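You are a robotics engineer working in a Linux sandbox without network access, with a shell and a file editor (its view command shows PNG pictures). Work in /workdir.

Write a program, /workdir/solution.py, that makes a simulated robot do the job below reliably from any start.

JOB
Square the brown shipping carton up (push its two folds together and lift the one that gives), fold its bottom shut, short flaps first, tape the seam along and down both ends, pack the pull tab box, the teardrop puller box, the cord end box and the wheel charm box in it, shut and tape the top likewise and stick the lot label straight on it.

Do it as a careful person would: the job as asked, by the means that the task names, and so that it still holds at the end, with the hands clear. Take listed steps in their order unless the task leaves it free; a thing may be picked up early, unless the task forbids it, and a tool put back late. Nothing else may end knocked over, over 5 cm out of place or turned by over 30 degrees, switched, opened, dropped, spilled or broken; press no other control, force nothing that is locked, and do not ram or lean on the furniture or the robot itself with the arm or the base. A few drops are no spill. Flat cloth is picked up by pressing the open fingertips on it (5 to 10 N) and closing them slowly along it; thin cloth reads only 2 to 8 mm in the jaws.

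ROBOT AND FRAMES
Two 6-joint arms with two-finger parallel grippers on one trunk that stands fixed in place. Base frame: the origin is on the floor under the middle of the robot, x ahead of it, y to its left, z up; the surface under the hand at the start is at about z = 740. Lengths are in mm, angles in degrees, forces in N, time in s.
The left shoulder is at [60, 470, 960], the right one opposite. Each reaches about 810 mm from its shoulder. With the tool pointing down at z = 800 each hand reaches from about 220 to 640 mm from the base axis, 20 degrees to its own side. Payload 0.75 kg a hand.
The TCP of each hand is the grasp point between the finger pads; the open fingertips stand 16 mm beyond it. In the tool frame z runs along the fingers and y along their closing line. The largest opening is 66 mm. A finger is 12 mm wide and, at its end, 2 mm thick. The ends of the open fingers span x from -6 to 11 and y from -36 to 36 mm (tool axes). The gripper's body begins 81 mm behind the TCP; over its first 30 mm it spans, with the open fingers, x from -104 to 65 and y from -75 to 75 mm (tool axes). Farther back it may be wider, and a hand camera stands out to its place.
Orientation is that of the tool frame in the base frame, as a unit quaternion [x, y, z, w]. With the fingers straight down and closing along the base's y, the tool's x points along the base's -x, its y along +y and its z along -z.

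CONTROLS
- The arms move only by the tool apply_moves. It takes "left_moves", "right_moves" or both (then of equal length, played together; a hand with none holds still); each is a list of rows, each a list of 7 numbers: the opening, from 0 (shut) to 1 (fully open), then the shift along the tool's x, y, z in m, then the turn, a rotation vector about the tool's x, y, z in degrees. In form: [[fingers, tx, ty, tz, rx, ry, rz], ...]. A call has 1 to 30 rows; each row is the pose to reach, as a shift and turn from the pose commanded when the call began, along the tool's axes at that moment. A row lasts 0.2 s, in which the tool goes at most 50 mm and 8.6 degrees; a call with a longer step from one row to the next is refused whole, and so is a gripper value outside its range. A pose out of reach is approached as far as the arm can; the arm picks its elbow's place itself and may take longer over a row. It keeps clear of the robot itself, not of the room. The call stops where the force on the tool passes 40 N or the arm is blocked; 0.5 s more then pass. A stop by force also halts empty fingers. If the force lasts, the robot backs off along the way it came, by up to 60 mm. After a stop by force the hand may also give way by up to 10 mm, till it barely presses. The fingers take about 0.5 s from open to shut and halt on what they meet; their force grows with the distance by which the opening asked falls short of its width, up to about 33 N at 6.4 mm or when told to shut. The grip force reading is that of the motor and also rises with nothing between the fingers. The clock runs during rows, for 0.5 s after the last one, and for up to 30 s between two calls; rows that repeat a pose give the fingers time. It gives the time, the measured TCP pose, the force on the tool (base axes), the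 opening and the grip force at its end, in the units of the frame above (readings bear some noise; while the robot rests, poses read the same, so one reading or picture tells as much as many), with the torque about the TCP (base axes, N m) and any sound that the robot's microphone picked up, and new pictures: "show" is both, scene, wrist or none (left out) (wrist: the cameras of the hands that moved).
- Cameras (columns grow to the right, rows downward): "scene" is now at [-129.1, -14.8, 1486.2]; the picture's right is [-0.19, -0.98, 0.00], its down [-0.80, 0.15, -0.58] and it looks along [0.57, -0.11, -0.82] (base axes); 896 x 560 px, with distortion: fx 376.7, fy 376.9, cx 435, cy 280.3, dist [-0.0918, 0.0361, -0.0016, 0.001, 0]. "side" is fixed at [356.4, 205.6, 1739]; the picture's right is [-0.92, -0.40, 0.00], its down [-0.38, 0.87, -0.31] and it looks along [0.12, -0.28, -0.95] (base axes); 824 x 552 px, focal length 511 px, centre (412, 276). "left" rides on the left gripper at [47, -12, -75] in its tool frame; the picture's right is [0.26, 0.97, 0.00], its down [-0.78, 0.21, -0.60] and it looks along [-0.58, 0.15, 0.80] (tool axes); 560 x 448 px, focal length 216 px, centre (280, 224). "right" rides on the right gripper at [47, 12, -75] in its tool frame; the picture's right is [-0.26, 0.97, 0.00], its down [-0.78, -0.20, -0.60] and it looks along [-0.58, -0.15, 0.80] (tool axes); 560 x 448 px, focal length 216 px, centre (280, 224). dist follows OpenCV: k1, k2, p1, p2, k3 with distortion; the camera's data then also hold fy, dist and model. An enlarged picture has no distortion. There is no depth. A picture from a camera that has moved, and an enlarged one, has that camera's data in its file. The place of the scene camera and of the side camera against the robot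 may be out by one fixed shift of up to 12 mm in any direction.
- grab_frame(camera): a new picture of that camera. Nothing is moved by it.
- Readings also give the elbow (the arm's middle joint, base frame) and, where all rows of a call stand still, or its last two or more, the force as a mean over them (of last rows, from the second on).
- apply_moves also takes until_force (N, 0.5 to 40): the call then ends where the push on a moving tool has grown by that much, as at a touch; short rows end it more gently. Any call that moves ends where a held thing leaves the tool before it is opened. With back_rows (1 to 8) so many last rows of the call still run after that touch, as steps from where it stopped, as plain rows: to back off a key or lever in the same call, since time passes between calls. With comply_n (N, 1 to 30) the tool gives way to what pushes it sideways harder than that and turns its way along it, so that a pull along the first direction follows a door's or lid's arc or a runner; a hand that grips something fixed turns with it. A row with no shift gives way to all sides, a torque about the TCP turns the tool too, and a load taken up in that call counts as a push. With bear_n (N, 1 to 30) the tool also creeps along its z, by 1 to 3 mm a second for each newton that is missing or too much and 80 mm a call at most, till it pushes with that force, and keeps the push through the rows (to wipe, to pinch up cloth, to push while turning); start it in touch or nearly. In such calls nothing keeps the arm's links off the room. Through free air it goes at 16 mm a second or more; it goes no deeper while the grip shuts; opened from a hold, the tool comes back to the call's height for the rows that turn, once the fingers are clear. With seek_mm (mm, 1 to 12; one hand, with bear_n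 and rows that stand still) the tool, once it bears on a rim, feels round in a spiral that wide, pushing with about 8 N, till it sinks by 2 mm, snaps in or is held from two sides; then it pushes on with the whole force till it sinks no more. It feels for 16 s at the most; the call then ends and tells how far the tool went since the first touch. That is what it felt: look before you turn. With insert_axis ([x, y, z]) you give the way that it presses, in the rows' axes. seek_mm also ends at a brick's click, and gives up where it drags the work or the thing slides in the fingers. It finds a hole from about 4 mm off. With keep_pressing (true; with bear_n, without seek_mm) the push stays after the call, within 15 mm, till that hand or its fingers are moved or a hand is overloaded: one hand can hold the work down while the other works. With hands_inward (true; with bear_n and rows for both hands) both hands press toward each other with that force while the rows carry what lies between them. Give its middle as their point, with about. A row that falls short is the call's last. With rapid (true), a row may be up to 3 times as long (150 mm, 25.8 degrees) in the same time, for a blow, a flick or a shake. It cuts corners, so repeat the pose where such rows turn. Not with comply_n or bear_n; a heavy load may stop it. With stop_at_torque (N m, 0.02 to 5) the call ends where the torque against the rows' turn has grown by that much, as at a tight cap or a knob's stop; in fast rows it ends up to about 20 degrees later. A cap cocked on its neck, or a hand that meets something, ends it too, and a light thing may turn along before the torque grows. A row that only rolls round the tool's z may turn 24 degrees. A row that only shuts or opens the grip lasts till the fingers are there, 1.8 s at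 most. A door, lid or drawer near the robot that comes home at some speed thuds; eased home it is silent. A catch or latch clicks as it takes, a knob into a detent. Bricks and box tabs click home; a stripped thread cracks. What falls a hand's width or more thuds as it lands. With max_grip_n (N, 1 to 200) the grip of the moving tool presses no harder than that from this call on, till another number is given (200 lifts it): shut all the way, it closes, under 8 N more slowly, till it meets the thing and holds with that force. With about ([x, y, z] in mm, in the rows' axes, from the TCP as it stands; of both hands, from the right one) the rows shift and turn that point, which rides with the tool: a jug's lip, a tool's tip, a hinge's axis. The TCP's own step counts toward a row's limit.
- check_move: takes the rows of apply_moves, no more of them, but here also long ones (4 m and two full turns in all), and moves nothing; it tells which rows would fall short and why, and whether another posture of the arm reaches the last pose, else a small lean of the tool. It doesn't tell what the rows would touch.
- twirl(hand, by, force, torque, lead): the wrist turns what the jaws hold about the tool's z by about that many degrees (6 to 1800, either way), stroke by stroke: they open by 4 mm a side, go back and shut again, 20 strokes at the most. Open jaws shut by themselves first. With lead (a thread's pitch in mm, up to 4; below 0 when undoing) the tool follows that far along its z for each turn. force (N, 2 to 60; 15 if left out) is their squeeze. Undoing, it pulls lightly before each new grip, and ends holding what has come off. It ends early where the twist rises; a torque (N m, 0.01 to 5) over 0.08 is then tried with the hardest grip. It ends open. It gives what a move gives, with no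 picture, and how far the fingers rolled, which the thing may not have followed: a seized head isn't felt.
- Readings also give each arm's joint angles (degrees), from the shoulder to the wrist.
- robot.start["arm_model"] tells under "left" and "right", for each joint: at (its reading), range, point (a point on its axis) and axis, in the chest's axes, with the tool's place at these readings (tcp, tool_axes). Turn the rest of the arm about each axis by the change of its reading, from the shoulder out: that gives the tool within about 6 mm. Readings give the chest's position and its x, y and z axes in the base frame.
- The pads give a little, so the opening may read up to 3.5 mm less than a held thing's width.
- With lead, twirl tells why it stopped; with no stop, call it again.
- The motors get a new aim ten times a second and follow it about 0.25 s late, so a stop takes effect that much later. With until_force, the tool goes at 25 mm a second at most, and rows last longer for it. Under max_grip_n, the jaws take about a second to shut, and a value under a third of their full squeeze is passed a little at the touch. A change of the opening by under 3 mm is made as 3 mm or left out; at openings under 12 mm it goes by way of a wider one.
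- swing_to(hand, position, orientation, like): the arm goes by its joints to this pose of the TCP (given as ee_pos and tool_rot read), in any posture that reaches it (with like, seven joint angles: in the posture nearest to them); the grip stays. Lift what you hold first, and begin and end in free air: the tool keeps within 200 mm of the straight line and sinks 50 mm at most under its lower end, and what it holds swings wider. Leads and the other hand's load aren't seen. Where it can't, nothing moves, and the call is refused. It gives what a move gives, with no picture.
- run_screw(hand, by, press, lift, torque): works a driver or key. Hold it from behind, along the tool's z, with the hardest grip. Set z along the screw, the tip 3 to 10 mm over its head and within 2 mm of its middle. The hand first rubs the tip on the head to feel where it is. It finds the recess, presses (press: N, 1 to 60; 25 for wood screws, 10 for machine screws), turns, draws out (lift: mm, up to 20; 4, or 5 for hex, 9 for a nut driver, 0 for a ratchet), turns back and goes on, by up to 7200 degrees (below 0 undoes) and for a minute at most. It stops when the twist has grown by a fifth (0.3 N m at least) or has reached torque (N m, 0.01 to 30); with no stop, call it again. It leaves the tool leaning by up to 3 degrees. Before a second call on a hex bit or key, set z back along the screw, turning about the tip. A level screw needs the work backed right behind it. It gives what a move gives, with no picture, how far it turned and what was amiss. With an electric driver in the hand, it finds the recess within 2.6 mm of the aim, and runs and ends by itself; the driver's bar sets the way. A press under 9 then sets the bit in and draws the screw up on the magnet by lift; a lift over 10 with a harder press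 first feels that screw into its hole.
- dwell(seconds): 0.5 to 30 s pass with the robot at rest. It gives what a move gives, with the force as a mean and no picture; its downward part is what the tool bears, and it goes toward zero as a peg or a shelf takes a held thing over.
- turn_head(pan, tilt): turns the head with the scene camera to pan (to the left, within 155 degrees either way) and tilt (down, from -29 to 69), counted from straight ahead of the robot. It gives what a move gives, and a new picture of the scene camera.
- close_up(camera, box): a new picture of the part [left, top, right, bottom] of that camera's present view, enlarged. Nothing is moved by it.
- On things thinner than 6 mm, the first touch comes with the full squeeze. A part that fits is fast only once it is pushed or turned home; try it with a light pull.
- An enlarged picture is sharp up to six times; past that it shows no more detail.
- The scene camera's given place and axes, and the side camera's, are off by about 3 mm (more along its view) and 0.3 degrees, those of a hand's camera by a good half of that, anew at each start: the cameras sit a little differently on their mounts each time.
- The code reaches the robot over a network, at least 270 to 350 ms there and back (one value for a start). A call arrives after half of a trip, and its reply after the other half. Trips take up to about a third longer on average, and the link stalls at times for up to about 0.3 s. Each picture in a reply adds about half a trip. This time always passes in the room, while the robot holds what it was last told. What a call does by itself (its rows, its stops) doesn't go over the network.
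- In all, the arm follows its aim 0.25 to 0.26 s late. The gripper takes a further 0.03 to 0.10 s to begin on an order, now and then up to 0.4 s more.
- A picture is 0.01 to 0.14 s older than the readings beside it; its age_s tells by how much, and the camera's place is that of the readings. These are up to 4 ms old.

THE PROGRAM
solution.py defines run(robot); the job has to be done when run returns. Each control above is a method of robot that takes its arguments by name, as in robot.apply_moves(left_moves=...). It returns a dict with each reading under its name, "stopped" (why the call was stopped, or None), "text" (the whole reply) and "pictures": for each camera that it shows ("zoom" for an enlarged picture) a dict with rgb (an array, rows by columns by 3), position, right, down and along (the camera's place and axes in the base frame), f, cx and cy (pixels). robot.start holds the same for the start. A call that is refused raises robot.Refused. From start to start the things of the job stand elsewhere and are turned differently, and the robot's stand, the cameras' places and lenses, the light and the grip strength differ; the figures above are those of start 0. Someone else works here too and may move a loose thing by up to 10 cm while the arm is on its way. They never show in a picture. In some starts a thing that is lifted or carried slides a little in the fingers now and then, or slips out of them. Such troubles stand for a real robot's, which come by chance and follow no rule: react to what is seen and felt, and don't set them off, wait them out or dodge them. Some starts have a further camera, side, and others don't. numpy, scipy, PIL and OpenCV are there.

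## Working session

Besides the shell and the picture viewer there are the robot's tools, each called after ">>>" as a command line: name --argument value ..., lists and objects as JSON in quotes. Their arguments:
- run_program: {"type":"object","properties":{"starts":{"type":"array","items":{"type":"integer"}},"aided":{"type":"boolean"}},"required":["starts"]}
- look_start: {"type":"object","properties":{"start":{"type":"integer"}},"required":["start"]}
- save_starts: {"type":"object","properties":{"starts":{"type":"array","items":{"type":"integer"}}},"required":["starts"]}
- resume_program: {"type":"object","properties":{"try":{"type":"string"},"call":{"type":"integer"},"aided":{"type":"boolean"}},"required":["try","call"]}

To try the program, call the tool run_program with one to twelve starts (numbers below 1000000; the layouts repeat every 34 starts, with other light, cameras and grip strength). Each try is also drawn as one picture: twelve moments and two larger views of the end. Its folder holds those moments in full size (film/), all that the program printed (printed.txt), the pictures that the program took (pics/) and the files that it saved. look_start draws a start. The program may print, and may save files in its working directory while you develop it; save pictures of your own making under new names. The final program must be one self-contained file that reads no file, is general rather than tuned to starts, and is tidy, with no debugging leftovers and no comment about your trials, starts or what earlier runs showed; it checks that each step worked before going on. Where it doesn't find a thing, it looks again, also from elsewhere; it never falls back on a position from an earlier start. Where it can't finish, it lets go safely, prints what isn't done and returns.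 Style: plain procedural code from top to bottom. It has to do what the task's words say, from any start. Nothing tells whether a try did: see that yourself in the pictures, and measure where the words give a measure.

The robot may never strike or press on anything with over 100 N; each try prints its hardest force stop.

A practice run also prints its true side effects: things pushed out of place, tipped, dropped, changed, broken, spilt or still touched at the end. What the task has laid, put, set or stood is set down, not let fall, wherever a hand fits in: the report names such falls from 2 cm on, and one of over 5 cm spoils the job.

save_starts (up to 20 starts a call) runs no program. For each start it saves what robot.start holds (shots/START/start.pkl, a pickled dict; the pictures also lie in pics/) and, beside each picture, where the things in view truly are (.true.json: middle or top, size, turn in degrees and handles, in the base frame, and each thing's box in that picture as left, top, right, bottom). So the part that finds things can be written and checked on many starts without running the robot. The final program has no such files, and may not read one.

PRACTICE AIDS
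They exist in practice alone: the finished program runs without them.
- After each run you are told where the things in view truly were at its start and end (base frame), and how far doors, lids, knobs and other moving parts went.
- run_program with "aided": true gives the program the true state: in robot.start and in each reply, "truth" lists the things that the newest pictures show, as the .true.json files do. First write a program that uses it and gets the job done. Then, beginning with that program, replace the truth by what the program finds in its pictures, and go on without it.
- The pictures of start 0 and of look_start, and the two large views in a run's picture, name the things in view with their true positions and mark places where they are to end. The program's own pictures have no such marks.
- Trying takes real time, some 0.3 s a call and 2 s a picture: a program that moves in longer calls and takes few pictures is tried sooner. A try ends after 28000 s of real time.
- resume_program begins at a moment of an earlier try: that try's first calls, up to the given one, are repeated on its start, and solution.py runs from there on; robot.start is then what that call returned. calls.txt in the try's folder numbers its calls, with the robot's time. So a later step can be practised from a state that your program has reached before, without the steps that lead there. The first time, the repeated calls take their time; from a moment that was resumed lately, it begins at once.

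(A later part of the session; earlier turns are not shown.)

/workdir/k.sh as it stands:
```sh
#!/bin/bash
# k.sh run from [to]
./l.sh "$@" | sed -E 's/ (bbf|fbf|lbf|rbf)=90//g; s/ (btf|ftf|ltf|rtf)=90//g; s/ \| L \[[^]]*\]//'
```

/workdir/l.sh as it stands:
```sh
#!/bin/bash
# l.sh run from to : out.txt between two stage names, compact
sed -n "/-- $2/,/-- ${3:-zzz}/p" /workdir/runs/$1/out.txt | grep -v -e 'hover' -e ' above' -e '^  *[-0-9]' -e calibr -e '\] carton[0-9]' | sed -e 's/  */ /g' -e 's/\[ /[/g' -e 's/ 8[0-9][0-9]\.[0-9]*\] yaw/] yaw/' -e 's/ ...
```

>>> run_program --starts '[109,110,111,112,113,114,115,116,117,118,119,120]' --aided false

```text
start 109: the program ran to its end; ended at 1453 s after 706 calls; force stops 0; side effects: none; picture: runs/109_start109/film.png
truly, at the start (base frame, mm): brown shipping carton middle [398.0, -153.0, 742.0], turned -88.0 degrees; pull tab box middle [299.0, 46.0, 757.0], turned 104.0 degrees; brown shipping carton inside top [358.0, -154.0, 818.0], turned -88.0 degrees; teardrop puller box middle [347.0, 200.0, 757.0], turned 77.0 degrees; cord end box middle [428.0, 30.0, 757.0], turned 150.0 degrees; wheel charm box middle [456.0, 200.0, 757.0], turned 15.0 degrees; lot label middle [575.0, 96.0, 815.0], turned -77.0 degrees; brown shipping carton left bottom flap middle [317.0, -121.0, 748.0], turned to 0.0 degrees (shut 90.0, open 0.0); label feeder middle [601.0, 102.0, 777.0], turned -77.0 degrees; brown shipping carton front bottom flap middle [314.0, -156.0, 742.0], turned to 0.0 degrees (shut 90.0, open 0.0); brown shipping carton left wall middle [397.0, -117.0, 748.0], turned to 2.0 degrees (shut 90.0, open 0.0); brown shipping carton back bottom flap middle [320.0, -306.0, 751.0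], turned to 0.0 degrees (shut 90.0, open 0.0); brown shipping carton left top flap middle [477.0, -114.0, 748.0], turned to 0.0 degrees (shut 90.0, open 0.0); brown shipping carton front top flap middle [482.0, -149.0, 742.0], turned to 0.0 degrees (shut 90.0, open 0.0); brown shipping carton back wall middle [404.0, -302.0, 751.0], turned to 178.0 degrees (shut 90.0, open 0.0); brown shipping carton back top flap middle [488.0, -299.0, 751.0], turned to 0.0 degrees (shut 90.0, open 0.0)
truly, at the end (base frame, mm): brown shipping carton middle [456.0, -102.0, 787.0], turned -83.0 degrees; brown shipping carton inside top [379.0, -111.0, 748.0], turned -83.0 degrees; teardrop puller box middle [384.0, -111.0, 760.0], turned -173.0 degrees; cord end box middle [370.0, -43.0, 798.0], turned -174.0 degrees; wheel charm box middle [379.0, -110.0, 794.0], turned 9.0 degrees; lot label middle [414.0, -113.0, 835.0], turned -173.0 degrees; red tape gun middle [443.0, -494.0, 769.0], turned 19.0 degrees; brown shipping carton right wall middle [392.0, -223.0, 787.0], turned to 89.2 degrees (shut 90.0, open 0.0); brown shipping carton right top flap middle [387.0, -185.0, 829.0], turned to 90.0 degrees (shut 90.0, open 0.0)
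truly, parts that move: brown shipping carton left bottom flap turns from 90 (shut) to 0 (open) degrees: 0 at the start, 0 to 91.7 on the way, 89.7 at the end; brown shipping carton front bottom flap turns from 90 (shut) to 0 (open) degrees: 0 at the start, -0.4 to 90.4 on the way, 90 at the end; brown shipping carton left wall turns from 90 (shut) to 0 (open) degrees: 2 at the start, 2 to 134.6 on the way, 89.2 at the end; brown shipping carton back bottom flap turns from 90 (shut) to 0 (open) degrees: 0 at the start, -9.2 to 90.4 on the way, 90 at the end; brown shipping carton left top flap turns from 90 (shut) to 0 (open) degrees: 0 at the start, 0 to 91.2 on the way, 89.9 at the end; brown shipping carton front top flap turns from 90 (shut) to 0 (open) degrees: 0 at the start, -0.6 to 90.3 on the way, 90.2 at the end; brown shipping carton back wall turns from 90 (shut) to 0 (open) degrees: 178 at the start, 45 to 178 on the way, 90.8 at the end; brown shipping carton back top flap turns from 90 (shut) to 0 (open) degrees: 0 at the start, -2.3 to 90.3 on the way, 89.9 at the end

start 110: the program ran to its end; ended at 1311 s after 627 calls; force stops 0; side effects: none; picture: runs/109_start110/film.png
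truly, at the start (base frame, mm): brown shipping carton middle [405.0, -196.0, 742.0], turned -58.0 degrees; pull tab box middle [333.0, 5.0, 757.0], turned -171.0 degrees; brown shipping carton inside top [371.0, -217.0, 818.0], turned -58.0 degrees; teardrop puller box middle [308.0, 161.0, 757.0], turned -13.0 degrees; cord end box middle [475.0, 34.0, 757.0], turned 89.0 degrees; wheel charm box middle [480.0, 148.0, 757.0], turned 38.0 degrees; lot label middle [604.0, 70.0, 815.0], turned -87.0 degrees; brown shipping carton left wall middle [386.0, -167.0, 748.0], turned to 2.0 degrees (shut 90.0, open 0.0); brown shipping carton left bottom flap middle [318.0, -209.0, 748.0], turned to 0.0 degrees (shut 90.0, open 0.0); brown shipping carton left top flap middle [454.0, -124.0, 748.0], turned to 0.0 degrees (shut 90.0, open 0.0); brown shipping carton front bottom flap middle [334.0, -241.0, 742.0], turned to 0.0 degrees (shut 90.0, open 0.0); brown shipping carton front top flap middle [476.0, -152.0, 742.0], turned to 0.0 degrees (shut 90.0, open 0.0); label feeder middle [630.0, 71.0, 777.0], turned -87.0 degrees; brown shipping carton back wall middle [484.0, -324.0, 751.0], turned to 178.0 degrees (shut 90.0, open 0.0); brown shipping carton back bottom flap middle [413.0, -368.0, 751.0], turned to 0.0 degrees (shut 90.0, open 0.0); brown shipping carton back top flap middle [555.0, -279.0, 751.0], turned to 0.0 degrees (shut 90.0, open 0.0)
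truly, at the end (base frame, mm): brown shipping carton middle [461.0, -118.0, 787.0], turned -84.0 degrees; pull tab box middle [378.0, -60.0, 764.0], turned -175.0 degrees; brown shipping carton inside top [385.0, -126.0, 748.0], turned -84.0 degrees; teardrop puller box middle [386.0, -126.0, 760.0], turned 3.0 degrees; cord end box middle [376.0, -59.0, 798.0], turned -177.0 degrees; wheel charm box middle [386.0, -126.0, 794.0], turned 3.0 degrees; lot label middle [415.0, -124.0, 835.0], turned -174.0 degrees; red tape gun middle [477.0, -627.0, 769.0], turned 7.0 degrees; brown shipping carton right wall middle [396.0, -236.0, 787.0], turned to 90.5 degrees (shut 90.0, open 0.0); brown shipping carton right top flap middle [393.0, -198.0, 829.0], turned to 89.9 degrees (shut 90.0, open 0.0)
truly, parts that move: brown shipping carton left wall turns from 90 (shut) to 0 (open) degrees: 2 at the start, 2 to 134.2 on the way, 90.5 at the end; brown shipping carton left bottom flap turns from 90 (shut) to 0 (open) degrees: 0 at the start, 0 to 90.3 on the way, 89.7 at the end; brown shipping carton left top flap turns from 90 (shut) to 0 (open) degrees: 0 at the start, 0 to 90 on the way, 89.9 at the end; brown shipping carton front bottom flap turns from 90 (shut) to 0 (open) degrees: 0 at the start, -2.8 to 90.3 on the way, 90 at the end; brown shipping carton front top flap turns from 90 (shut) to 0 (open) degrees: 0 at the start, 0 to 90.3 on the way, 90.2 at the end; brown shipping carton back wall turns from 90 (shut) to 0 (open) degrees: 178 at the start, 45 to 178 on the way, 89.5 at the end; brown shipping carton back bottom flap turns from 90 (shut) to 0 (open) degrees: 0 at the start, -9.1 to 90.3 on the way, 90 at the end; brown shipping carton back top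 flap turns from 90 (shut) to 0 (open) degrees: 0 at the start, -3.3 to 90.3 on the way, 90.1 at the end

start 111: the program ran to its end; ended at 1264 s after 589 calls; force stops 3, the hardest at 40 N; side effects: teardrop puller box was dropped, not set down; picture: runs/109_start111/film.png
truly, at the start (base frame, mm): brown shipping carton middle [414.0, -78.0, 742.0], turned -72.0 degrees; pull tab box middle [322.0, 144.0, 757.0], turned -37.0 degrees; brown shipping carton inside top [376.0, -90.0, 818.0], turned -72.0 degrees; teardrop puller box middle [300.0, 264.0, 757.0], turned -175.0 degrees; cord end box middle [518.0, 162.0, 757.0], turned 101.0 degrees; wheel charm box middle [463.0, 288.0, 757.0], turned 156.0 degrees; lot label middle [604.0, 215.0, 815.0], turned -90.0 degrees; brown shipping carton left bottom flap middle [327.0, -69.0, 748.0], turned to 0.0 degrees (shut 90.0, open 0.0); brown shipping carton left wall middle [403.0, -44.0, 748.0], turned to 2.0 degrees (shut 90.0, open 0.0); brown shipping carton front bottom flap middle [334.0, -104.0, 742.0], turned to 0.0 degrees (shut 90.0, open 0.0); brown shipping carton left top flap middle [479.0, -19.0, 748.0], turned to 0.0 degrees (shut 90.0, open 0.0); brown shipping carton front top flap middle [493.0, -51.0, 742.0], turned to 0.0 degrees (shut 90.0, open 0.0); brown shipping carton back bottom flap middle [381.0, -246.0, 751.0], turned to 0.0 degrees (shut 90.0, open 0.0); brown shipping carton back wall middle [461.0, -220.0, 751.0], turned to 178.0 degrees (shut 90.0, open 0.0); brown shipping carton back top flap middle [540.0, -194.0, 751.0], turned to 0.0 degrees (shut 90.0, open 0.0); label feeder middle [630.0, 215.0, 777.0], turned -90.0 degrees
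truly, at the end (base frame, mm): brown shipping carton middle [456.0, -57.0, 787.0], turned -44.0 degrees; pull tab box middle [356.0, -66.0, 764.0], turned 42.0 degrees; brown shipping carton inside top [402.0, -112.0, 748.0], turned -44.0 degrees; teardrop puller box middle [426.0, -119.0, 763.0], turned 127.0 degrees; cord end box middle [349.0, -62.0, 798.0], turned -140.0 degrees; wheel charm box middle [404.0, -99.0, 796.0], turned -134.0 degrees; lot label middle [604.0, 215.0, 815.0], turned -90.0 degrees; brown shipping carton right top flap middle [456.0, -162.0, 843.0], turned to 68.2 degrees (shut 90.0, open 0.0); brown shipping carton right wall middle [480.0, -188.0, 787.0], turned to 92.4 degrees (shut 90.0, open 0.0); brown shipping carton back top flap middle [348.0, -158.0, 871.0], turned to 8.5 degrees (shut 90.0, open 0.0); brown shipping carton right bottom flap middle [454.0, -160.0, 745.0], turned to 89.7 degrees (shut 90.0, open 0.0); brown shipping carton back wall middle [344.0, -162.0, 787.0], turned to 87.6 degrees (shut 90.0, open 0.0); brown shipping carton front top flap middle [456.0, -57.0, 871.0], turned to 0.0 degrees (shut 90.0, open 0.0); brown shipping carton left top flap middle [346.0, -59.0, 831.0], turned to 87.6 degrees (shut 90.0, open 0.0); brown shipping carton back bottom flap middle [370.0, -135.0, 742.0], turned to 90.1 degrees (shut 90.0, open 0.0); brown shipping carton front bottom flap middle [429.0, -84.0, 742.0], turned to 90.0 degrees (shut 90.0, open 0.0)
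truly, parts that move: brown shipping carton left bottom flap turns from 90 (shut) to 0 (open) degrees: 0 at the start, 0 to 91.4 on the way, 89.7 at the end; brown shipping carton left wall turns from 90 (shut) to 0 (open) degrees: 2 at the start, 2 to 135 on the way, 92.4 at the end; brown shipping carton front bottom flap turns from 90 (shut) to 0 (open) degrees: 0 at the start, -1.9 to 90.3 on the way, 90 at the end; brown shipping carton left top flap turns from 90 (shut) to 0 (open) degrees: 0 at the start, -0.4 to 88.2 on the way, 87.6 at the end; brown shipping carton front top flap turns from 90 (shut) to 0 (open) degrees: 0 at the start, 0 to 2.3 on the way, 0 at the end; brown shipping carton back bottom flap turns from 90 (shut) to 0 (open) degrees: 0 at the start, -6.7 to 90.3 on the way, 90.1 at the end; brown shipping carton back wall turns from 90 (shut) to 0 (open) degrees: 178 at the start, 45 to 178 on the way, 87.6 at the end; brown shipping carton back top flap turns from 90 (shut) to 0 (open) degrees: 0 at the start, -3 to 20.9 on the way, 8.5 at the end
TROUBLE a pose was out of reach ['attempt:1738', 'shut_flaps:1207', 'fold_long_flaps:1172', 'pinch_flap:1068', 'go:323', 'move:319']

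start 112: the program ran to its end; ended at 1504 s after 742 calls; force stops 0; side effects: none; picture: runs/109_start112/film.png
truly, at the start (base frame, mm): brown shipping carton middle [524.0, -180.0, 742.0], turned -85.0 degrees; pull tab box middle [407.0, 35.0, 757.0], turned -114.0 degrees; brown shipping carton inside top [484.0, -183.0, 818.0], turned -85.0 degrees; teardrop puller box middle [388.0, 191.0, 757.0], turned 48.0 degrees; cord end box middle [549.0, 47.0, 757.0], turned -13.0 degrees; wheel charm box middle [547.0, 144.0, 757.0], turned 179.0 degrees; lot label middle [654.0, 115.0, 815.0], turned -90.0 degrees; brown shipping carton left bottom flap middle [441.0, -152.0, 748.0], turned to 0.0 degrees (shut 90.0, open 0.0); brown shipping carton front bottom flap middle [440.0, -187.0, 742.0], turned to 0.0 degrees (shut 90.0, open 0.0); brown shipping carton left wall middle [521.0, -145.0, 748.0], turned to 2.0 degrees (shut 90.0, open 0.0); brown shipping carton back bottom flap middle [453.0, -337.0, 751.0], turned to 0.0 degrees (shut 90.0, open 0.0); brown shipping carton back wall middle [537.0, -329.0, 751.0], turned to 178.0 degrees (shut 90.0, open 0.0); brown shipping carton left top flap middle [601.0, -138.0, 748.0], turned to 0.0 degrees (shut 90.0, open 0.0); brown shipping carton front top flap middle [607.0, -173.0, 742.0], turned to 0.0 degrees (shut 90.0, open 0.0); label feeder middle [680.0, 115.0, 777.0], turned -90.0 degrees; brown shipping carton back top flap middle [620.0, -322.0, 751.0], turned to 0.0 degrees (shut 90.0, open 0.0)
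truly, at the end (base frame, mm): brown shipping carton middle [452.0, -75.0, 787.0], turned -69.0 degrees; pull tab box middle [359.0, -47.0, 764.0], turned 21.0 degrees; brown shipping carton inside top [380.0, -103.0, 748.0], turned -69.0 degrees; teardrop puller box middle [384.0, -108.0, 760.0], turned 18.0 degrees; cord end box middle [357.0, -45.0, 798.0], turned 18.0 degrees; wheel charm box middle [383.0, -106.0, 794.0], turned -162.0 degrees; lot label middle [407.0, -95.0, 835.0], turned -159.0 degrees; red tape gun middle [489.0, -542.0, 769.0], turned 10.0 degrees
truly, parts that move: brown shipping carton left bottom flap turns from 90 (shut) to 0 (open) degrees: 0 at the start, 0 to 90 on the way, 89.7 at the end; brown shipping carton front bottom flap turns from 90 (shut) to 0 (open) degrees: 0 at the start, -2.5 to 90.3 on the way, 90 at the end; brown shipping carton left wall turns from 90 (shut) to 0 (open) degrees: 2 at the start, 2 to 134 on the way, 92.3 at the end; brown shipping carton back bottom flap turns from 90 (shut) to 0 (open) degrees: 0 at the start, -7 to 90.3 on the way, 90 at the end; brown shipping carton back wall turns from 90 (shut) to 0 (open) degrees: 178 at the start, 45.6 to 178 on the way, 87.7 at the end; brown shipping carton left top flap turns from 90 (shut) to 0 (open) degrees: 0 at the start, 0 to 90 on the way, 89.9 at the end; brown shipping carton front top flap turns from 90 (shut) to 0 (open) degrees: 0 at the start, -0.9 to 90.3 on the way, 90.2 at the end; brown shipping carton back top flap turns from 90 (shut) to 0 (open) degrees: 0 at the start, -2.6 to 90.3 on the way, 90 at the end

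start 113: the program ran to its end; ended at 1311 s after 637 calls; force stops 0; side effects: none; picture: runs/109_start113/film.png
truly, at the start (base frame, mm): pull tab box middle [371.0, 36.0, 757.0], turned 45.0 degrees; brown shipping carton inside top [476.0, -147.0, 818.0], turned -97.0 degrees; teardrop puller box middle [345.0, 174.0, 757.0], turned 10.0 degrees; cord end box middle [490.0, 25.0, 757.0], turned 3.0 degrees; wheel charm box middle [503.0, 170.0, 757.0], turned 22.0 degrees; lot label middle [638.0, 75.0, 815.0], turned -81.0 degrees; brown shipping carton left bottom flap middle [441.0, -107.0, 748.0], turned to 0.0 degrees (shut 90.0, open 0.0); brown shipping carton front bottom flap middle [433.0, -142.0, 742.0], turned to 0.0 degrees (shut 90.0, open 0.0); brown shipping carton back bottom flap middle [414.0, -291.0, 751.0], turned to 0.0 degrees (shut 90.0, open 0.0); brown shipping carton left wall middle [520.0, -117.0, 748.0], turned to 2.0 degrees (shut 90.0, open 0.0); brown shipping carton right bottom flap middle [413.0, -326.0, 744.0], turned to -0.0 degrees (shut 90.0, open 0.0); brown shipping carton back wall middle [497.0, -301.0, 751.0], turned to 178.0 degrees (shut 90.0, open 0.0); label feeder middle [663.0, 79.0, 777.0], turned -81.0 degrees; brown shipping carton left top flap middle [599.0, -127.0, 748.0], turned to 0.0 degrees (shut 90.0, open 0.0); brown shipping carton front top flap middle [599.0, -163.0, 742.0], turned to 0.0 degrees (shut 90.0, open 0.0); brown shipping carton back top flap middle [580.0, -311.0, 751.0], turned to 0.0 degrees (shut 90.0, open 0.0)
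truly, at the end (base frame, mm): brown shipping carton middle [465.0, -115.0, 787.0], turned -84.0 degrees; pull tab box middle [382.0, -59.0, 764.0], turned -178.0 degrees; brown shipping carton inside top [389.0, -123.0, 748.0], turned -84.0 degrees; teardrop puller box middle [390.0, -125.0, 760.0], turned 2.0 degrees; cord end box middle [380.0, -59.0, 798.0], turned 0.0 degrees; wheel charm box middle [390.0, -127.0, 794.0], turned 2.0 degrees; lot label middle [418.0, -119.0, 835.0], turned -174.0 degrees; red tape gun middle [505.0, -500.0, 769.0], turned 2.0 degrees; brown shipping carton right wall middle [399.0, -233.0, 787.0], turned to 91.0 degrees (shut 90.0, open 0.0); brown shipping carton right top flap middle [396.0, -195.0, 829.0], turned to 89.9 degrees (shut 90.0, open 0.0)
truly, parts that move: brown shipping carton left bottom flap turns from 90 (shut) to 0 (open) degrees: 0 at the start, 0 to 90 on the way, 89.7 at the end; brown shipping carton front bottom flap turns from 90 (shut) to 0 (open) degrees: 0 at the start, -0.1 to 90.3 on the way, 90 at the end; brown shipping carton back bottom flap turns from 90 (shut) to 0 (open) degrees: 0 at the start, -9.1 to 90.3 on the way, 90 at the end; brown shipping carton left wall turns from 90 (shut) to 0 (open) degrees: 2 at the start, 2 to 135 on the way, 91 at the end; brown shipping carton right bottom flap turns from 90 (shut) to 0 (open) degrees: -0 at the start, -0 to 152 on the way, 89.7 at the end; brown shipping carton back wall turns from 90 (shut) to 0 (open) degrees: 178 at the start, 45 to 178 on the way, 89 at the end; brown shipping carton left top flap turns from 90 (shut) to 0 (open) degrees: 0 at the start, 0 to 90 on the way, 89.9 at the end; brown shipping carton front top flap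 turns from 90 (shut) to 0 (open) degrees: 0 at the start, -0.8 to 90.3 on the way, 90.2 at the end

start 114: the program ran to its end; ended at 1371 s after 683 calls; force stops 0; side effects: none; picture: runs/109_start114/film.png
truly, at the start (base frame, mm): pull tab box middle [364.0, 106.0, 757.0], turned 28.0 degrees; brown shipping carton inside top [450.0, -115.0, 818.0], turned -116.0 degrees; teardrop puller box middle [399.0, 221.0, 757.0], turned -42.0 degrees; cord end box middle [513.0, 79.0, 757.0], turned 103.0 degrees; wheel charm box middle [497.0, 215.0, 757.0], turned 95.0 degrees; lot label middle [645.0, 171.0, 815.0], turned -101.0 degrees; brown shipping carton front bottom flap middle [410.0, -96.0, 742.0], turned to 0.0 degrees (shut 90.0, open 0.0); brown shipping carton left bottom flap middle [429.0, -66.0, 748.0], turned to 0.0 degrees (shut 90.0, open 0.0); brown shipping carton back bottom flap middle [345.0, -231.0, 751.0], turned to 0.0 degrees (shut 90.0, open 0.0); brown shipping carton left wall middle [501.0, -101.0, 748.0], turned to 2.0 degrees (shut 90.0, open 0.0); brown shipping carton back wall middle [420.0, -267.0, 751.0], turned to 178.0 degrees (shut 90.0, open 0.0); brown shipping carton left top flap middle [573.0, -136.0, 748.0], turned to 0.0 degrees (shut 90.0, open 0.0); label feeder middle [670.0, 166.0, 777.0], turned -101.0 degrees; brown shipping carton front top flap middle [561.0, -169.0, 742.0], turned to 0.0 degrees (shut 90.0, open 0.0); brown shipping carton back top flap middle [496.0, -304.0, 751.0], turned to 0.0 degrees (shut 90.0, open 0.0)
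truly, at the end (base frame, mm): brown shipping carton middle [454.0, -65.0, 787.0], turned -66.0 degrees; pull tab box middle [361.0, -37.0, 764.0], turned 21.0 degrees; brown shipping carton inside top [384.0, -97.0, 748.0], turned -66.0 degrees; teardrop puller box middle [384.0, -99.0, 760.0], turned 22.0 degrees; cord end box middle [358.0, -36.0, 798.0], turned -158.0 degrees; wheel charm box middle [385.0, -96.0, 794.0], turned -159.0 degrees; lot label middle [645.0, 170.0, 815.0], turned -99.0 degrees; brown shipping carton left top flap middle [351.0, -27.0, 829.0], turned to 90.0 degrees (shut 90.0, open 0.0); brown shipping carton back top flap middle [346.0, -107.0, 833.0], turned to 90.1 degrees (shut 90.0, open 0.0); brown shipping carton right top flap middle [414.0, -161.0, 829.0], turned to 90.0 degrees (shut 90.0, open 0.0); brown shipping carton front top flap middle [419.0, -81.0, 833.0], turned to 90.3 degrees (shut 90.0, open 0.0); brown shipping carton left wall middle [337.0, 8.0, 787.0], turned to 92.2 degrees (shut 90.0, open 0.0); brown shipping carton right wall middle [428.0, -196.0, 787.0], turned to 92.2 degrees (shut 90.0, open 0.0); brown shipping carton back wall middle [312.0, -123.0, 787.0], turned to 87.8 degrees (shut 90.0, open 0.0); brown shipping carton left bottom flap middle [351.0, -27.0, 745.0], turned to 89.7 degrees (shut 90.0, open 0.0); brown shipping carton back bottom flap middle [346.0, -107.0, 742.0], turned to 90.0 degrees (shut 90.0, open 0.0)
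truly, parts that move: brown shipping carton front bottom flap turns from 90 (shut) to 0 (open) degrees: 0 at the start, -1.6 to 90.3 on the way, 90 at the end; brown shipping carton left bottom flap turns from 90 (shut) to 0 (open) degrees: 0 at the start, -0.6 to 90 on the way, 89.7 at the end; brown shipping carton back bottom flap turns from 90 (shut) to 0 (open) degrees: 0 at the start, -7.1 to 90.3 on the way, 90 at the end; brown shipping carton left wall turns from 90 (shut) to 0 (open) degrees: 2 at the start, 2 to 135 on the way, 92.2 at the end; brown shipping carton back wall turns from 90 (shut) to 0 (open) degrees: 178 at the start, 45 to 178 on the way, 87.8 at the end; brown shipping carton left top flap turns from 90 (shut) to 0 (open) degrees: 0 at the start, 0 to 91.5 on the way, 90 at the end; brown shipping carton front top flap turns from 90 (shut) to 0 (open) degrees: 0 at the start, -1.2 to 90.3 on the way, 90.3 at the end; brown shipping carton back top flap turns from 90 (shut) to 0 (open) degrees: 0 at the start, -2.5 to 90.3 on the way, 90.1 at the end
TROUBLE the label is not in the hand ['attempt:1738', 'label_carton:1683', 'lay_label:1649', 'label_in_hand:1627']

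start 115: the program ran to its end; ended at 1314 s after 640 calls; force stops 0; side effects: none; picture: runs/109_start115/film.png
truly, at the start (base frame, mm): brown shipping carton middle [470.0, -90.0, 742.0], turned -90.0 degrees; pull tab box middle [385.0, 95.0, 757.0], turned -46.0 degrees; brown shipping carton inside top [430.0, -90.0, 818.0], turned -90.0 degrees; teardrop puller box middle [341.0, 233.0, 757.0], turned 49.0 degrees; cord end box middle [520.0, 128.0, 757.0], turned 124.0 degrees; wheel charm box middle [510.0, 220.0, 757.0], turned 2.0 degrees; lot label middle [654.0, 165.0, 815.0], turned -90.0 degrees; brown shipping carton left bottom flap middle [390.0, -55.0, 748.0], turned to 0.0 degrees (shut 90.0, open 0.0); brown shipping carton front bottom flap middle [386.0, -90.0, 742.0], turned to 0.0 degrees (shut 90.0, open 0.0); brown shipping carton back bottom flap middle [386.0, -240.0, 751.0], turned to 0.0 degrees (shut 90.0, open 0.0); brown shipping carton left wall middle [470.0, -55.0, 748.0], turned to 2.0 degrees (shut 90.0, open 0.0); brown shipping carton back wall middle [470.0, -240.0, 751.0], turned to 178.0 degrees (shut 90.0, open 0.0); brown shipping carton left top flap middle [550.0, -55.0, 748.0], turned to 0.0 degrees (shut 90.0, open 0.0); brown shipping carton front top flap middle [554.0, -90.0, 742.0], turned to 0.0 degrees (shut 90.0, open 0.0); brown shipping carton back top flap middle [554.0, -240.0, 751.0], turned to 0.0 degrees (shut 90.0, open 0.0); label feeder middle [680.0, 165.0, 777.0], turned -90.0 degrees
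truly, at the end (base frame, mm): brown shipping carton middle [458.0, -68.0, 787.0], turned -68.0 degrees; pull tab box middle [364.0, -35.0, 764.0], turned 20.0 degrees; brown shipping carton inside top [387.0, -97.0, 748.0], turned -68.0 degrees; teardrop puller box middle [388.0, -95.0, 760.0], turned 18.0 degrees; cord end box middle [360.0, -35.0, 798.0], turned -160.0 degrees; wheel charm box middle [386.0, -95.0, 794.0], turned 18.0 degrees; lot label middle [414.0, -84.0, 835.0], turned -157.0 degrees; red tape gun middle [507.0, -488.0, 769.0], turned 11.0 degrees
truly, parts that move: brown shipping carton left bottom flap turns from 90 (shut) to 0 (open) degrees: 0 at the start, 0 to 90.7 on the way, 89.7 at the end; brown shipping carton front bottom flap turns from 90 (shut) to 0 (open) degrees: 0 at the start, -1.5 to 90.3 on the way, 90 at the end; brown shipping carton back bottom flap turns from 90 (shut) to 0 (open) degrees: 0 at the start, -6.7 to 90.3 on the way, 90 at the end; brown shipping carton left wall turns from 90 (shut) to 0 (open) degrees: 2 at the start, 2 to 134.5 on the way, 91.8 at the end; brown shipping carton back wall turns from 90 (shut) to 0 (open) degrees: 178 at the start, 45.5 to 178 on the way, 88.2 at the end; brown shipping carton left top flap turns from 90 (shut) to 0 (open) degrees: 0 at the start, 0 to 90 on the way, 89.9 at the end; brown shipping carton front top flap turns from 90 (shut) to 0 (open) degrees: 0 at the start, 0 to 90.3 on the way, 90.2 at the end; brown shipping carton back top flap turns from 90 (shut) to 0 (open) degrees: 0 at the start, -2.6 to 90.3 on the way, 90.1 at the end

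start 116: the program ran to its end; ended at 1319 s after 633 calls; force stops 0; side effects: none; picture: runs/109_start116/film.png
truly, at the start (base frame, mm): pull tab box middle [385.0, 60.0, 757.0], turned 3.0 degrees; brown shipping carton inside top [430.0, -140.0, 818.0], turned -90.0 degrees; teardrop puller box middle [352.0, 154.0, 757.0], turned 47.0 degrees; cord end box middle [494.0, 36.0, 757.0], turned -54.0 degrees; wheel charm box middle [534.0, 161.0, 757.0], turned 47.0 degrees; lot label middle [654.0, 115.0, 815.0], turned -90.0 degrees; brown shipping carton left bottom flap middle [390.0, -105.0, 748.0], turned to 0.0 degrees (shut 90.0, open 0.0); brown shipping carton front bottom flap middle [386.0, -140.0, 742.0], turned to 0.0 degrees (shut 90.0, open 0.0); brown shipping carton left wall middle [470.0, -105.0, 748.0], turned to 2.0 degrees (shut 90.0, open 0.0); brown shipping carton back bottom flap middle [386.0, -290.0, 751.0], turned to 0.0 degrees (shut 90.0, open 0.0); brown shipping carton back wall middle [470.0, -290.0, 751.0], turned to 178.0 degrees (shut 90.0, open 0.0); brown shipping carton left top flap middle [550.0, -105.0, 748.0], turned to 0.0 degrees (shut 90.0, open 0.0); brown shipping carton front top flap middle [554.0, -140.0, 742.0], turned to 0.0 degrees (shut 90.0, open 0.0); brown shipping carton back top flap middle [554.0, -290.0, 751.0], turned to 0.0 degrees (shut 90.0, open 0.0)
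truly, at the end (base frame, mm): brown shipping carton middle [466.0, -104.0, 787.0], turned -83.0 degrees; pull tab box middle [384.0, -44.0, 764.0], turned 6.0 degrees; brown shipping carton inside top [390.0, -112.0, 748.0], turned -83.0 degrees; teardrop puller box middle [391.0, -110.0, 760.0], turned -176.0 degrees; cord end box middle [380.0, -43.0, 798.0], turned 5.0 degrees; wheel charm box middle [389.0, -109.0, 794.0], turned 4.0 degrees; lot label middle [419.0, -109.0, 835.0], turned -174.0 degrees; red tape gun middle [505.0, -536.0, 769.0], turned 12.0 degrees; brown shipping carton right wall middle [402.0, -222.0, 787.0], turned to 91.4 degrees (shut 90.0, open 0.0); brown shipping carton right top flap middle [399.0, -184.0, 829.0], turned to 89.9 degrees (shut 90.0, open 0.0)
truly, parts that move: brown shipping carton left bottom flap turns from 90 (shut) to 0 (open) degrees: 0 at the start, 0 to 90.8 on the way, 89.7 at the end; brown shipping carton front bottom flap turns from 90 (shut) to 0 (open) degrees: 0 at the start, -0.4 to 90.3 on the way, 90 at the end; brown shipping carton left wall turns from 90 (shut) to 0 (open) degrees: 2 at the start, 2 to 134.7 on the way, 91.4 at the end; brown shipping carton back bottom flap turns from 90 (shut) to 0 (open) degrees: 0 at the start, -8.7 to 90.3 on the way, 90 at the end; brown shipping carton back wall turns from 90 (shut) to 0 (open) degrees: 178 at the start, 45 to 178 on the way, 88.6 at the end; brown shipping carton left top flap turns from 90 (shut) to 0 (open) degrees: 0 at the start, 0 to 90 on the way, 89.9 at the end; brown shipping carton front top flap turns from 90 (shut) to 0 (open) degrees: 0 at the start, -0.9 to 90.3 on the way, 90.2 at the end; brown shipping carton back top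 flap turns from 90 (shut) to 0 (open) degrees: 0 at the start, -2.6 to 90.3 on the way, 90 at the end

start 117: the program ran to its end; ended at 1366 s after 649 calls; force stops 0; side effects: none; picture: runs/109_start117/film.png
truly, at the start (base frame, mm): brown shipping carton middle [509.0, -138.0, 742.0], turned -89.0 degrees; pull tab box middle [480.0, 93.0, 757.0], turned 41.0 degrees; brown shipping carton inside top [469.0, -139.0, 818.0], turned -89.0 degrees; teardrop puller box middle [401.0, 250.0, 757.0], turned 9.0 degrees; cord end box middle [600.0, 81.0, 757.0], turned 79.0 degrees; wheel charm box middle [598.0, 253.0, 757.0], turned -102.0 degrees; lot label middle [704.0, 158.0, 815.0], turned -89.0 degrees; brown shipping carton left bottom flap middle [429.0, -105.0, 748.0], turned to 0.0 degrees (shut 90.0, open 0.0); brown shipping carton front bottom flap middle [425.0, -140.0, 742.0], turned to 0.0 degrees (shut 90.0, open 0.0); brown shipping carton back bottom flap middle [428.0, -290.0, 751.0], turned to 0.0 degrees (shut 90.0, open 0.0); brown shipping carton left wall middle [508.0, -103.0, 748.0], turned to 2.0 degrees (shut 90.0, open 0.0); brown shipping carton right bottom flap middle [433.0, -325.0, 744.0], turned to -0.0 degrees (shut 90.0, open 0.0); brown shipping carton back wall middle [512.0, -288.0, 751.0], turned to 178.0 degrees (shut 90.0, open 0.0); brown shipping carton left top flap middle [588.0, -102.0, 748.0], turned to 0.0 degrees (shut 90.0, open 0.0); brown shipping carton front top flap middle [593.0, -137.0, 742.0], turned to 0.0 degrees (shut 90.0, open 0.0); brown shipping carton back top flap middle [596.0, -287.0, 751.0], turned to 0.0 degrees (shut 90.0, open 0.0)
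truly, at the end (base frame, mm): brown shipping carton middle [471.0, -47.0, 787.0], turned -68.0 degrees; pull tab box middle [381.0, -14.0, 764.0], turned 25.0 degrees; brown shipping carton inside top [400.0, -76.0, 748.0], turned -68.0 degrees; teardrop puller box middle [407.0, -72.0, 760.0], turned 22.0 degrees; cord end box middle [379.0, -14.0, 798.0], turned -157.0 degrees; wheel charm box middle [405.0, -75.0, 794.0], turned 22.0 degrees; lot label middle [429.0, -68.0, 835.0], turned -158.0 degrees
truly, parts that move: brown shipping carton left bottom flap turns from 90 (shut) to 0 (open) degrees: 0 at the start, 0 to 90 on the way, 89.7 at the end; brown shipping carton front bottom flap turns from 90 (shut) to 0 (open) degrees: 0 at the start, -1.5 to 90.3 on the way, 90 at the end; brown shipping carton back bottom flap turns from 90 (shut) to 0 (open) degrees: 0 at the start, -9.3 to 90.3 on the way, 90 at the end; brown shipping carton left wall turns from 90 (shut) to 0 (open) degrees: 2 at the start, 2 to 135 on the way, 89.5 at the end; brown shipping carton right bottom flap turns from 90 (shut) to 0 (open) degrees: -0 at the start, -0 to 154.6 on the way, 89.8 at the end; brown shipping carton back wall turns from 90 (shut) to 0 (open) degrees: 178 at the start, 45 to 178 on the way, 90.5 at the end; brown shipping carton left top flap turns from 90 (shut) to 0 (open) degrees: 0 at the start, -1.5 to 90 on the way, 89.9 at the end; brown shipping carton front top flap turns from 90 (shut) to 0 (open) degrees: 0 at the start, -1.5 to 90.4 on the way, 90.3 at the end

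start 118: the program ran to its end; ended at 1347 s after 650 calls; force stops 0; side effects: none; picture: runs/109_start118/film.png
truly, at the start (base frame, mm): pull tab box middle [372.0, 25.0, 757.0], turned 162.0 degrees; brown shipping carton inside top [430.0, -140.0, 818.0], turned -90.0 degrees; teardrop puller box middle [332.0, 159.0, 757.0], turned 81.0 degrees; cord end box middle [510.0, 60.0, 757.0], turned -2.0 degrees; wheel charm box middle [492.0, 174.0, 757.0], turned 81.0 degrees; lot label middle [654.0, 115.0, 815.0], turned -90.0 degrees; brown shipping carton left bottom flap middle [390.0, -105.0, 748.0], turned to 0.0 degrees (shut 90.0, open 0.0); brown shipping carton front bottom flap middle [386.0, -140.0, 742.0], turned to 0.0 degrees (shut 90.0, open 0.0); brown shipping carton left wall middle [470.0, -105.0, 748.0], turned to 2.0 degrees (shut 90.0, open 0.0); brown shipping carton back bottom flap middle [386.0, -290.0, 751.0], turned to 0.0 degrees (shut 90.0, open 0.0); brown shipping carton back wall middle [470.0, -290.0, 751.0], turned to 178.0 degrees (shut 90.0, open 0.0); brown shipping carton left top flap middle [550.0, -105.0, 748.0], turned to 0.0 degrees (shut 90.0, open 0.0); brown shipping carton front top flap middle [554.0, -140.0, 742.0], turned to 0.0 degrees (shut 90.0, open 0.0); brown shipping carton back top flap middle [554.0, -290.0, 751.0], turned to 0.0 degrees (shut 90.0, open 0.0)
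truly, at the end (base frame, mm): brown shipping carton middle [467.0, -98.0, 787.0], turned -84.0 degrees; pull tab box middle [385.0, -43.0, 764.0], turned -174.0 degrees; brown shipping carton inside top [391.0, -106.0, 748.0], turned -84.0 degrees; teardrop puller box middle [395.0, -107.0, 760.0], turned -176.0 degrees; cord end box middle [383.0, -38.0, 798.0], turned 5.0 degrees; wheel charm box middle [393.0, -106.0, 794.0], turned -176.0 degrees; lot label middle [422.0, -108.0, 835.0], turned -173.0 degrees; red tape gun middle [514.0, -536.0, 769.0], turned 11.0 degrees; brown shipping carton right wall middle [402.0, -215.0, 787.0], turned to 91.4 degrees (shut 90.0, open 0.0); brown shipping carton right top flap middle [399.0, -177.0, 829.0], turned to 89.9 degrees (shut 90.0, open 0.0)
truly, parts that move: brown shipping carton left bottom flap turns from 90 (shut) to 0 (open) degrees: 0 at the start, -0.6 to 90 on the way, 89.7 at the end; brown shipping carton front bottom flap turns from 90 (shut) to 0 (open) degrees: 0 at the start, -2.2 to 90.3 on the way, 90 at the end; brown shipping carton left wall turns from 90 (shut) to 0 (open) degrees: 2 at the start, 2 to 135 on the way, 91.4 at the end; brown shipping carton back bottom flap turns from 90 (shut) to 0 (open) degrees: 0 at the start, -9.1 to 90.3 on the way, 90 at the end; brown shipping carton back wall turns from 90 (shut) to 0 (open) degrees: 178 at the start, 45 to 178 on the way, 88.6 at the end; brown shipping carton left top flap turns from 90 (shut) to 0 (open) degrees: 0 at the start, 0 to 91.3 on the way, 89.9 at the end; brown shipping carton front top flap turns from 90 (shut) to 0 (open) degrees: 0 at the start, -0.7 to 90.3 on the way, 90.2 at the end; brown shipping carton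 back top flap turns from 90 (shut) to 0 (open) degrees: 0 at the start, -3.1 to 90.3 on the way, 90.1 at the end

start 119: the program ran to its end; ended at 1304 s after 646 calls; force stops 0; side effects: none; picture: runs/109_start119/film.png
truly, at the start (base frame, mm): brown shipping carton middle [365.0, -105.0, 742.0], turned -75.0 degrees; pull tab box middle [339.0, 91.0, 757.0], turned 100.0 degrees; brown shipping carton inside top [326.0, -115.0, 818.0], turned -75.0 degrees; teardrop puller box middle [372.0, 254.0, 757.0], turned 49.0 degrees; cord end box middle [478.0, 93.0, 757.0], turned 54.0 degrees; wheel charm box middle [492.0, 211.0, 757.0], turned -86.0 degrees; lot label middle [598.0, 157.0, 815.0], turned -79.0 degrees; brown shipping carton left wall middle [356.0, -71.0, 748.0], turned to 2.0 degrees (shut 90.0, open 0.0); brown shipping carton left bottom flap middle [278.0, -91.0, 748.0], turned to 0.0 degrees (shut 90.0, open 0.0); brown shipping carton left top flap middle [433.0, -50.0, 748.0], turned to 0.0 degrees (shut 90.0, open 0.0); brown shipping carton front bottom flap middle [284.0, -126.0, 742.0], turned to 0.0 degrees (shut 90.0, open 0.0); brown shipping carton front top flap middle [446.0, -83.0, 742.0], turned to 0.0 degrees (shut 90.0, open 0.0); brown shipping carton back wall middle [403.0, -250.0, 751.0], turned to 178.0 degrees (shut 90.0, open 0.0); brown shipping carton back bottom flap middle [322.0, -271.0, 751.0], turned to 0.0 degrees (shut 90.0, open 0.0); brown shipping carton back top flap middle [484.0, -228.0, 751.0], turned to 0.0 degrees (shut 90.0, open 0.0); label feeder middle [624.0, 162.0, 777.0], turned -79.0 degrees
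truly, at the end (base frame, mm): brown shipping carton middle [443.0, -71.0, 787.0], turned -71.0 degrees; pull tab box middle [356.0, -32.0, 764.0], turned -159.0 degrees; brown shipping carton inside top [371.0, -95.0, 748.0], turned -71.0 degrees; teardrop puller box middle [374.0, -97.0, 760.0], turned 20.0 degrees; cord end box middle [353.0, -31.0, 798.0], turned 19.0 degrees; wheel charm box middle [372.0, -97.0, 794.0], turned 19.0 degrees; lot label middle [404.0, -94.0, 835.0], turned -161.0 degrees; red tape gun middle [471.0, -487.0, 769.0], turned 6.0 degrees
truly, parts that move: brown shipping carton left wall turns from 90 (shut) to 0 (open) degrees: 2 at the start, 2 to 134.9 on the way, 89.4 at the end; brown shipping carton left bottom flap turns from 90 (shut) to 0 (open) degrees: 0 at the start, 0 to 90 on the way, 89.7 at the end; brown shipping carton left top flap turns from 90 (shut) to 0 (open) degrees: 0 at the start, 0 to 90 on the way, 89.9 at the end; brown shipping carton front bottom flap turns from 90 (shut) to 0 (open) degrees: 0 at the start, -2.3 to 90.3 on the way, 90 at the end; brown shipping carton front top flap turns from 90 (shut) to 0 (open) degrees: 0 at the start, 0 to 90.3 on the way, 90.3 at the end; brown shipping carton back wall turns from 90 (shut) to 0 (open) degrees: 178 at the start, 45.1 to 178 on the way, 90.6 at the end; brown shipping carton back bottom flap turns from 90 (shut) to 0 (open) degrees: 0 at the start, -7.6 to 90.3 on the way, 90 at the end; brown shipping carton back top flap turns from 90 (shut) to 0 (open) degrees: 0 at the start, -2.5 to 90.3 on the way, 90.1 at the end

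start 120: the program ran to its end; ended at 1313 s after 646 calls; force stops 0; side effects: none; picture: runs/109_start120/film.png
truly, at the start (base frame, mm): brown shipping carton middle [427.0, -208.0, 742.0], turned -84.0 degrees; pull tab box middle [321.0, -7.0, 757.0], turned -153.0 degrees; brown shipping carton inside top [388.0, -212.0, 818.0], turned -84.0 degrees; teardrop puller box middle [328.0, 124.0, 757.0], turned -145.0 degrees; cord end box middle [439.0, 42.0, 757.0], turned -83.0 degrees; wheel charm box middle [476.0, 146.0, 757.0], turned 169.0 degrees; lot label middle [596.0, 21.0, 815.0], turned -82.0 degrees; brown shipping carton left bottom flap middle [344.0, -181.0, 748.0], turned to 0.0 degrees (shut 90.0, open 0.0); brown shipping carton front bottom flap middle [344.0, -217.0, 742.0], turned to 0.0 degrees (shut 90.0, open 0.0); brown shipping carton left wall middle [423.0, -173.0, 748.0], turned to 2.0 degrees (shut 90.0, open 0.0); brown shipping carton left top flap middle [503.0, -164.0, 748.0], turned to 0.0 degrees (shut 90.0, open 0.0); brown shipping carton front top flap middle [510.0, -199.0, 742.0], turned to 0.0 degrees (shut 90.0, open 0.0); brown shipping carton back bottom flap middle [359.0, -366.0, 751.0], turned to 0.0 degrees (shut 90.0, open 0.0); brown shipping carton back wall middle [443.0, -357.0, 751.0], turned to 178.0 degrees (shut 90.0, open 0.0); label feeder middle [622.0, 25.0, 777.0], turned -82.0 degrees; brown shipping carton back top flap middle [526.0, -348.0, 751.0], turned to 0.0 degrees (shut 90.0, open 0.0)
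truly, at the end (base frame, mm): brown shipping carton middle [468.0, -170.0, 787.0], turned -85.0 degrees; pull tab box middle [390.0, -114.0, 764.0], turned 2.0 degrees; brown shipping carton inside top [391.0, -177.0, 748.0], turned -85.0 degrees; teardrop puller box middle [396.0, -179.0, 760.0], turned -177.0 degrees; cord end box middle [386.0, -111.0, 798.0], turned 3.0 degrees; wheel charm box middle [392.0, -179.0, 794.0], turned -177.0 degrees; lot label middle [423.0, -181.0, 835.0], turned -174.0 degrees; red tape gun middle [442.0, -591.0, 769.0], turned 22.0 degrees; brown shipping carton right top flap middle [399.0, -248.0, 829.0], turned to 89.9 degrees (shut 90.0, open 0.0); brown shipping carton right wall middle [401.0, -286.0, 787.0], turned to 91.7 degrees (shut 90.0, open 0.0); brown shipping carton back top flap middle [352.0, -176.0, 833.0], turned to 90.1 degrees (shut 90.0, open 0.0); brown shipping carton back wall middle [314.0, -180.0, 787.0], turned to 88.3 degrees (shut 90.0, open 0.0)
truly, parts that move: brown shipping carton left bottom flap turns from 90 (shut) to 0 (open) degrees: 0 at the start, 0 to 90.2 on the way, 89.7 at the end; brown shipping carton front bottom flap turns from 90 (shut) to 0 (open) degrees: 0 at the start, -1.5 to 90.3 on the way, 90 at the end; brown shipping carton left wall turns from 90 (shut) to 0 (open) degrees: 2 at the start, 2 to 135 on the way, 91.7 at the end; brown shipping carton left top flap turns from 90 (shut) to 0 (open) degrees: 0 at the start, 0 to 94.9 on the way, 89.9 at the end; brown shipping carton front top flap turns from 90 (shut) to 0 (open) degrees: 0 at the start, -0.6 to 90.3 on the way, 90.2 at the end; brown shipping carton back bottom flap turns from 90 (shut) to 0 (open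) degrees: 0 at the start, -9.1 to 90.3 on the way, 90 at the end; brown shipping carton back wall turns from 90 (shut) to 0 (open) degrees: 178 at the start, 45 to 178 on the way, 88.3 at the end; brown shipping carton back top flap turns from 90 (shut) to 0 (open) degrees: 0 at the start, -1.7 to 90.3 on the way, 90.1 at the end
```

```bash
cd /workdir; grep -E "Trying|TROUBLE|held up|limit at|ALL DONE|label grip" runs/109_*/out.txt | sed 's/runs.109_start//; s/.out.txt//; s/(the readings.*//; s/the force on the tool passed its//' | cut -c1-150; CUT=170 ./k.sh 109_start111 packp | head -50; CUT=170 ./k.sh 109_start114 label | head -30
```

```text
109:[1267] label grip 3.0
109:[1273] label grip 3.0
109:[1278] label grip 1.1
109:[1286] label grip 0.0
109:Trying again, as the label is not in the hand.
109:[1381] label grip 0.0
109:[1450] ALL DONE
110:[1241] label grip 0.0
110:[1308] ALL DONE
111:Trying again, as the carton does not stay square.
111:Trying again, as the tape gun slipped out of the hand.
111:Trying again, as the teardrop puller box slipped out of the hand.
111:   >> stopped in row 7 (right hand):  limit at 40 N 
111:   >> stopped in row 2 (right hand):  limit at 40 N 
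111:   >> stopped in row 2 (right hand):  limit at 40 N 
111:Trying again, as stopped in row 22 (right hand): the arm was blocked (hand on something outside); the commanded pose is now the measured one.
111:Trying again, as a pose was out of reach.
111:The hands were held up, as a pose was out of reach.
111:The hands were held up, as a pose was out of reach.
111:The hands were held up, as a pose was out of reach.
111:TROUBLE Trouble('a pose was out of reach') ['run:2304', 'attempt:2327', 'attempt:1738', 'shut_flaps:1207', 'fold_long_flaps:1172', 'pinch_flap:106
111:The hands were held up, as a pose was out of reach.
111:The hands were held up, as a pose was out of reach.
111:The hands were held up, as a pose was out of reach.
112:Trying again, as the tape gun slipped in the hand.
112:Trying again, as the tape gun slipped out of the hand.
112:Trying again, as the tape gun slipped out of the hand.
112:[1428] label grip 0.3
112:[1502] ALL DONE
113:[1229] label grip 0.9
113:[1236] label grip 2.2
113:[1241] label grip 0.2
113:[1308] ALL DONE
114:[1165] label grip 3.5
114:[1172] label grip 2.1
114:[1181] label grip 1.4
114:[1188] label grip 0.0
114:Trying again, as the label slipped out of the hand.
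114:[1235] label grip 3.8
114:[1244] label grip 2.1
114:[1252] label grip 1.8
114:[1261] label grip 0.0
114:Trying again, as the label is not in the hand.
114:[1326] label grip 3.1
114:[1333] label grip 1.0
114:[1340] label grip 0.0
114:TROUBLE Trouble('the label is not in the hand') ['run:2313', 'attempt:2327', 'attempt:1738', 'label_carton:1683', 'lay_label:1649', 'label_in_hand
115:Trying again, as the wheel charm box slipped out of the hand.
115:[1241] label grip 0.3
115:[1311] ALL DONE
116:[1244] label grip 0.0
116:[1317] ALL DONE
117:Trying again, as the cord end box slipped out of the hand.
117:[1286] label grip 0.0
117:[1363] ALL DONE
118:[1276] label grip 0.0
118:[1345] ALL DONE
119:[1232] label grip 0.1
119:[1301] ALL DONE
120:Trying again, as the wheel charm box slipped out of the hand.
120:[1240] label grip 0.0
120:[1310] ALL DONE
[836] -- packp
[850] last look pull 0.3
[879] -- packt
[897] last look teard 0.3
 >> stopped in row 23 (left hand): the held thing left the tool
Trying again, as the teardrop puller box slipped out of the hand.
[924] -- packc
[939] last look cord 0.7
[971] -- packw
[984] last look wheel 0.8
[1014] -- shift
[1040] -- shortt
[1080] straddle [-1.5 -0.3 -3.6]
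 >> stopped in row 7 (right hand): the force on the tool passed its limit at 40 N 
 >> stopped in row 2 (right hand): the force on the tool passed its limit at 40 N 
 >> stopped in row 2 (right hand): the force on the tool passed its limit at 40 N 
 >> stopped in row 22 (right hand): the arm was blocked (hand on something outside)
Trying again, as stopped in row 22 (right hand): the arm was blocked (hand on something outside)
 !! limit right [471.8 -221. 910.4] [16.4 65.9 29.8 50.5 126.7 -79.3]
 >> right hand out of reach, approached as far as the arm can: row 3 (row 3: joint 5 at its end (1 is at the shoulder); short by 5.0 mm and 2.0 degrees)
 !! limit right [456.8 -222.3 905.4] [17.2 62.7 37.9 47.9 126.5 -81.9]
Trying again, as a pose was out of reach.
 !! limit right [456.8 -222.3 905.4] [17.2 62.7 37.9 47.9 126.5 -81.9]
 >> right hand out of reach, approached as far as the arm can: row 8 (row 8: joint 5 at its end (1 is at the shoulder); short by 13.0 mm and 1.0 degrees)
 !! limit right [458. -228.2 905.7] [16.5 62.2 38.9 47.6 126.4 -82. ]
The hands were held up, as a pose was out of reach.
 !! limit right [458. -228.2 905.7] [16.5 62.2 38.9 47.6 126.4 -82. ]
 >> right hand out of reach, approached as far as the arm can: row 8 (row 8: joint 5 at its end (1 is at the shoulder); short by 11.0 mm and 0.0 degrees)
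 !! limit right [460.2 -236.2 905. ] [15.5 62. 39.6 47.2 126.5 -82.1]
The hands were held up, as a pose was out of reach.
 !! limit right [460.2 -236.2 905. ] [15.5 62. 39.6 47.2 126.5 -82.1]
 >> right hand out of reach, approached as far as the arm can: row 8 (row 8: joint 5 at its end (1 is at the shoulder); short by 4.0 mm and 1.0 degrees)
 !! limit right [461.5 -239.5 907.4] [15.1 61.6 39.9 47.1 126.6 -81.9]
The hands were held up, as a pose was out of reach.
 !! limit right [460.6 -240.3 906. ] [15.1 61.4 40.7 47. 126.3 -82.4]
 !! limit right [460.4 -245.6 915.8] [14. 57.5 46. 46.5 123.5 -89.8]
 !! limit right [475.4 -239.5 929.3] [14.2 58.9 38.4 47.2 124.3 -96. ]
 >> right hand out of reach, approached as far as the arm can: row 24 (row 24: joint 5 at its end (1 is at the shoulder); short by 7.0 mm and 5.0 degrees)
 !! limit right [462.9 -226.7 911.4] [16.4 62.3 36.9 47.8 126.3 -85.4]
TROUBLE Trouble('a pose was out of reach') ['run:2304', 'attempt:2327', 'attempt:1738', 'shut_flaps:1207', 'fold_long_flaps:1172', 'pinch_flap:1068', 'go:323', 'move:319'
Stopped, as a pose was out of reach. Not done: shut its top, tape its top, stick the label on.
 !! limit right [462.9 -226.7 911.4] [16.4 62.3 36.9 47.8 126.3 -85.4]
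 >> right hand out of reach, approached as far as the arm can: row 7 (row 7: joint 5 at its end (1 is at the shoulder); short by 13.0 mm and 0.0 degrees)
 !! limit right [463.7 -235.2 909.8] [15.5 61.7 38.7 47.3 126.2 -85.7]
The hands were held up, as a pose was out of reach.
 !! limit right [463.7 -235.2 909.8] [15.5 61.7 38.7 47.3 126.2 -85.7]
 >> right hand out of reach, approached as far as the arm can: row 8 (row 8: joint 5 at its end (1 is at the shoulder); short by 11.0 mm and 0.0 degrees)
 !! limit right [466.4 -241. 911.2] [14.7 61.5 38.7 47.3 126.4 -85.7]
The hands were held up, as a pose was out of reach.
 !! limit right [466.4 -241. 911.2] [14.7 61.5 38.7 47.3 126.4 -85.7]
[1139] -- label
[1139] label [409. -84. 114.2] None
[1165] label grip 3.5
[1172] label grip 2.1
[1181] label grip 1.4
[1188] label grip 0.0
 >> stopped in row 3 (left hand): the held thing left the tool
Trying again, as the label slipped out of the hand.
[1210] label [409.1 -84. 114.2] None
[1235] label grip 3.8
[1244] label grip 2.1
[1252] label grip 1.8
 >> stopped in row 4 (left hand): the held thing left the tool
[1261] label grip 0.0
Trying again, as the label is not in the hand.
[1302] label [409. -83.8 114.2] None
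[1326] label grip 3.1
[1333] label grip 1.0
[1340] label grip 0.0
TROUBLE Trouble('the label is not in the hand') ['run:2313', 'attempt:2327', 'attempt:1738', 'label_carton:1683', 'lay_label:1649', 'label_in_hand:1627']
Stopped, as the label is not in the hand. Not done: stick the label on.
```

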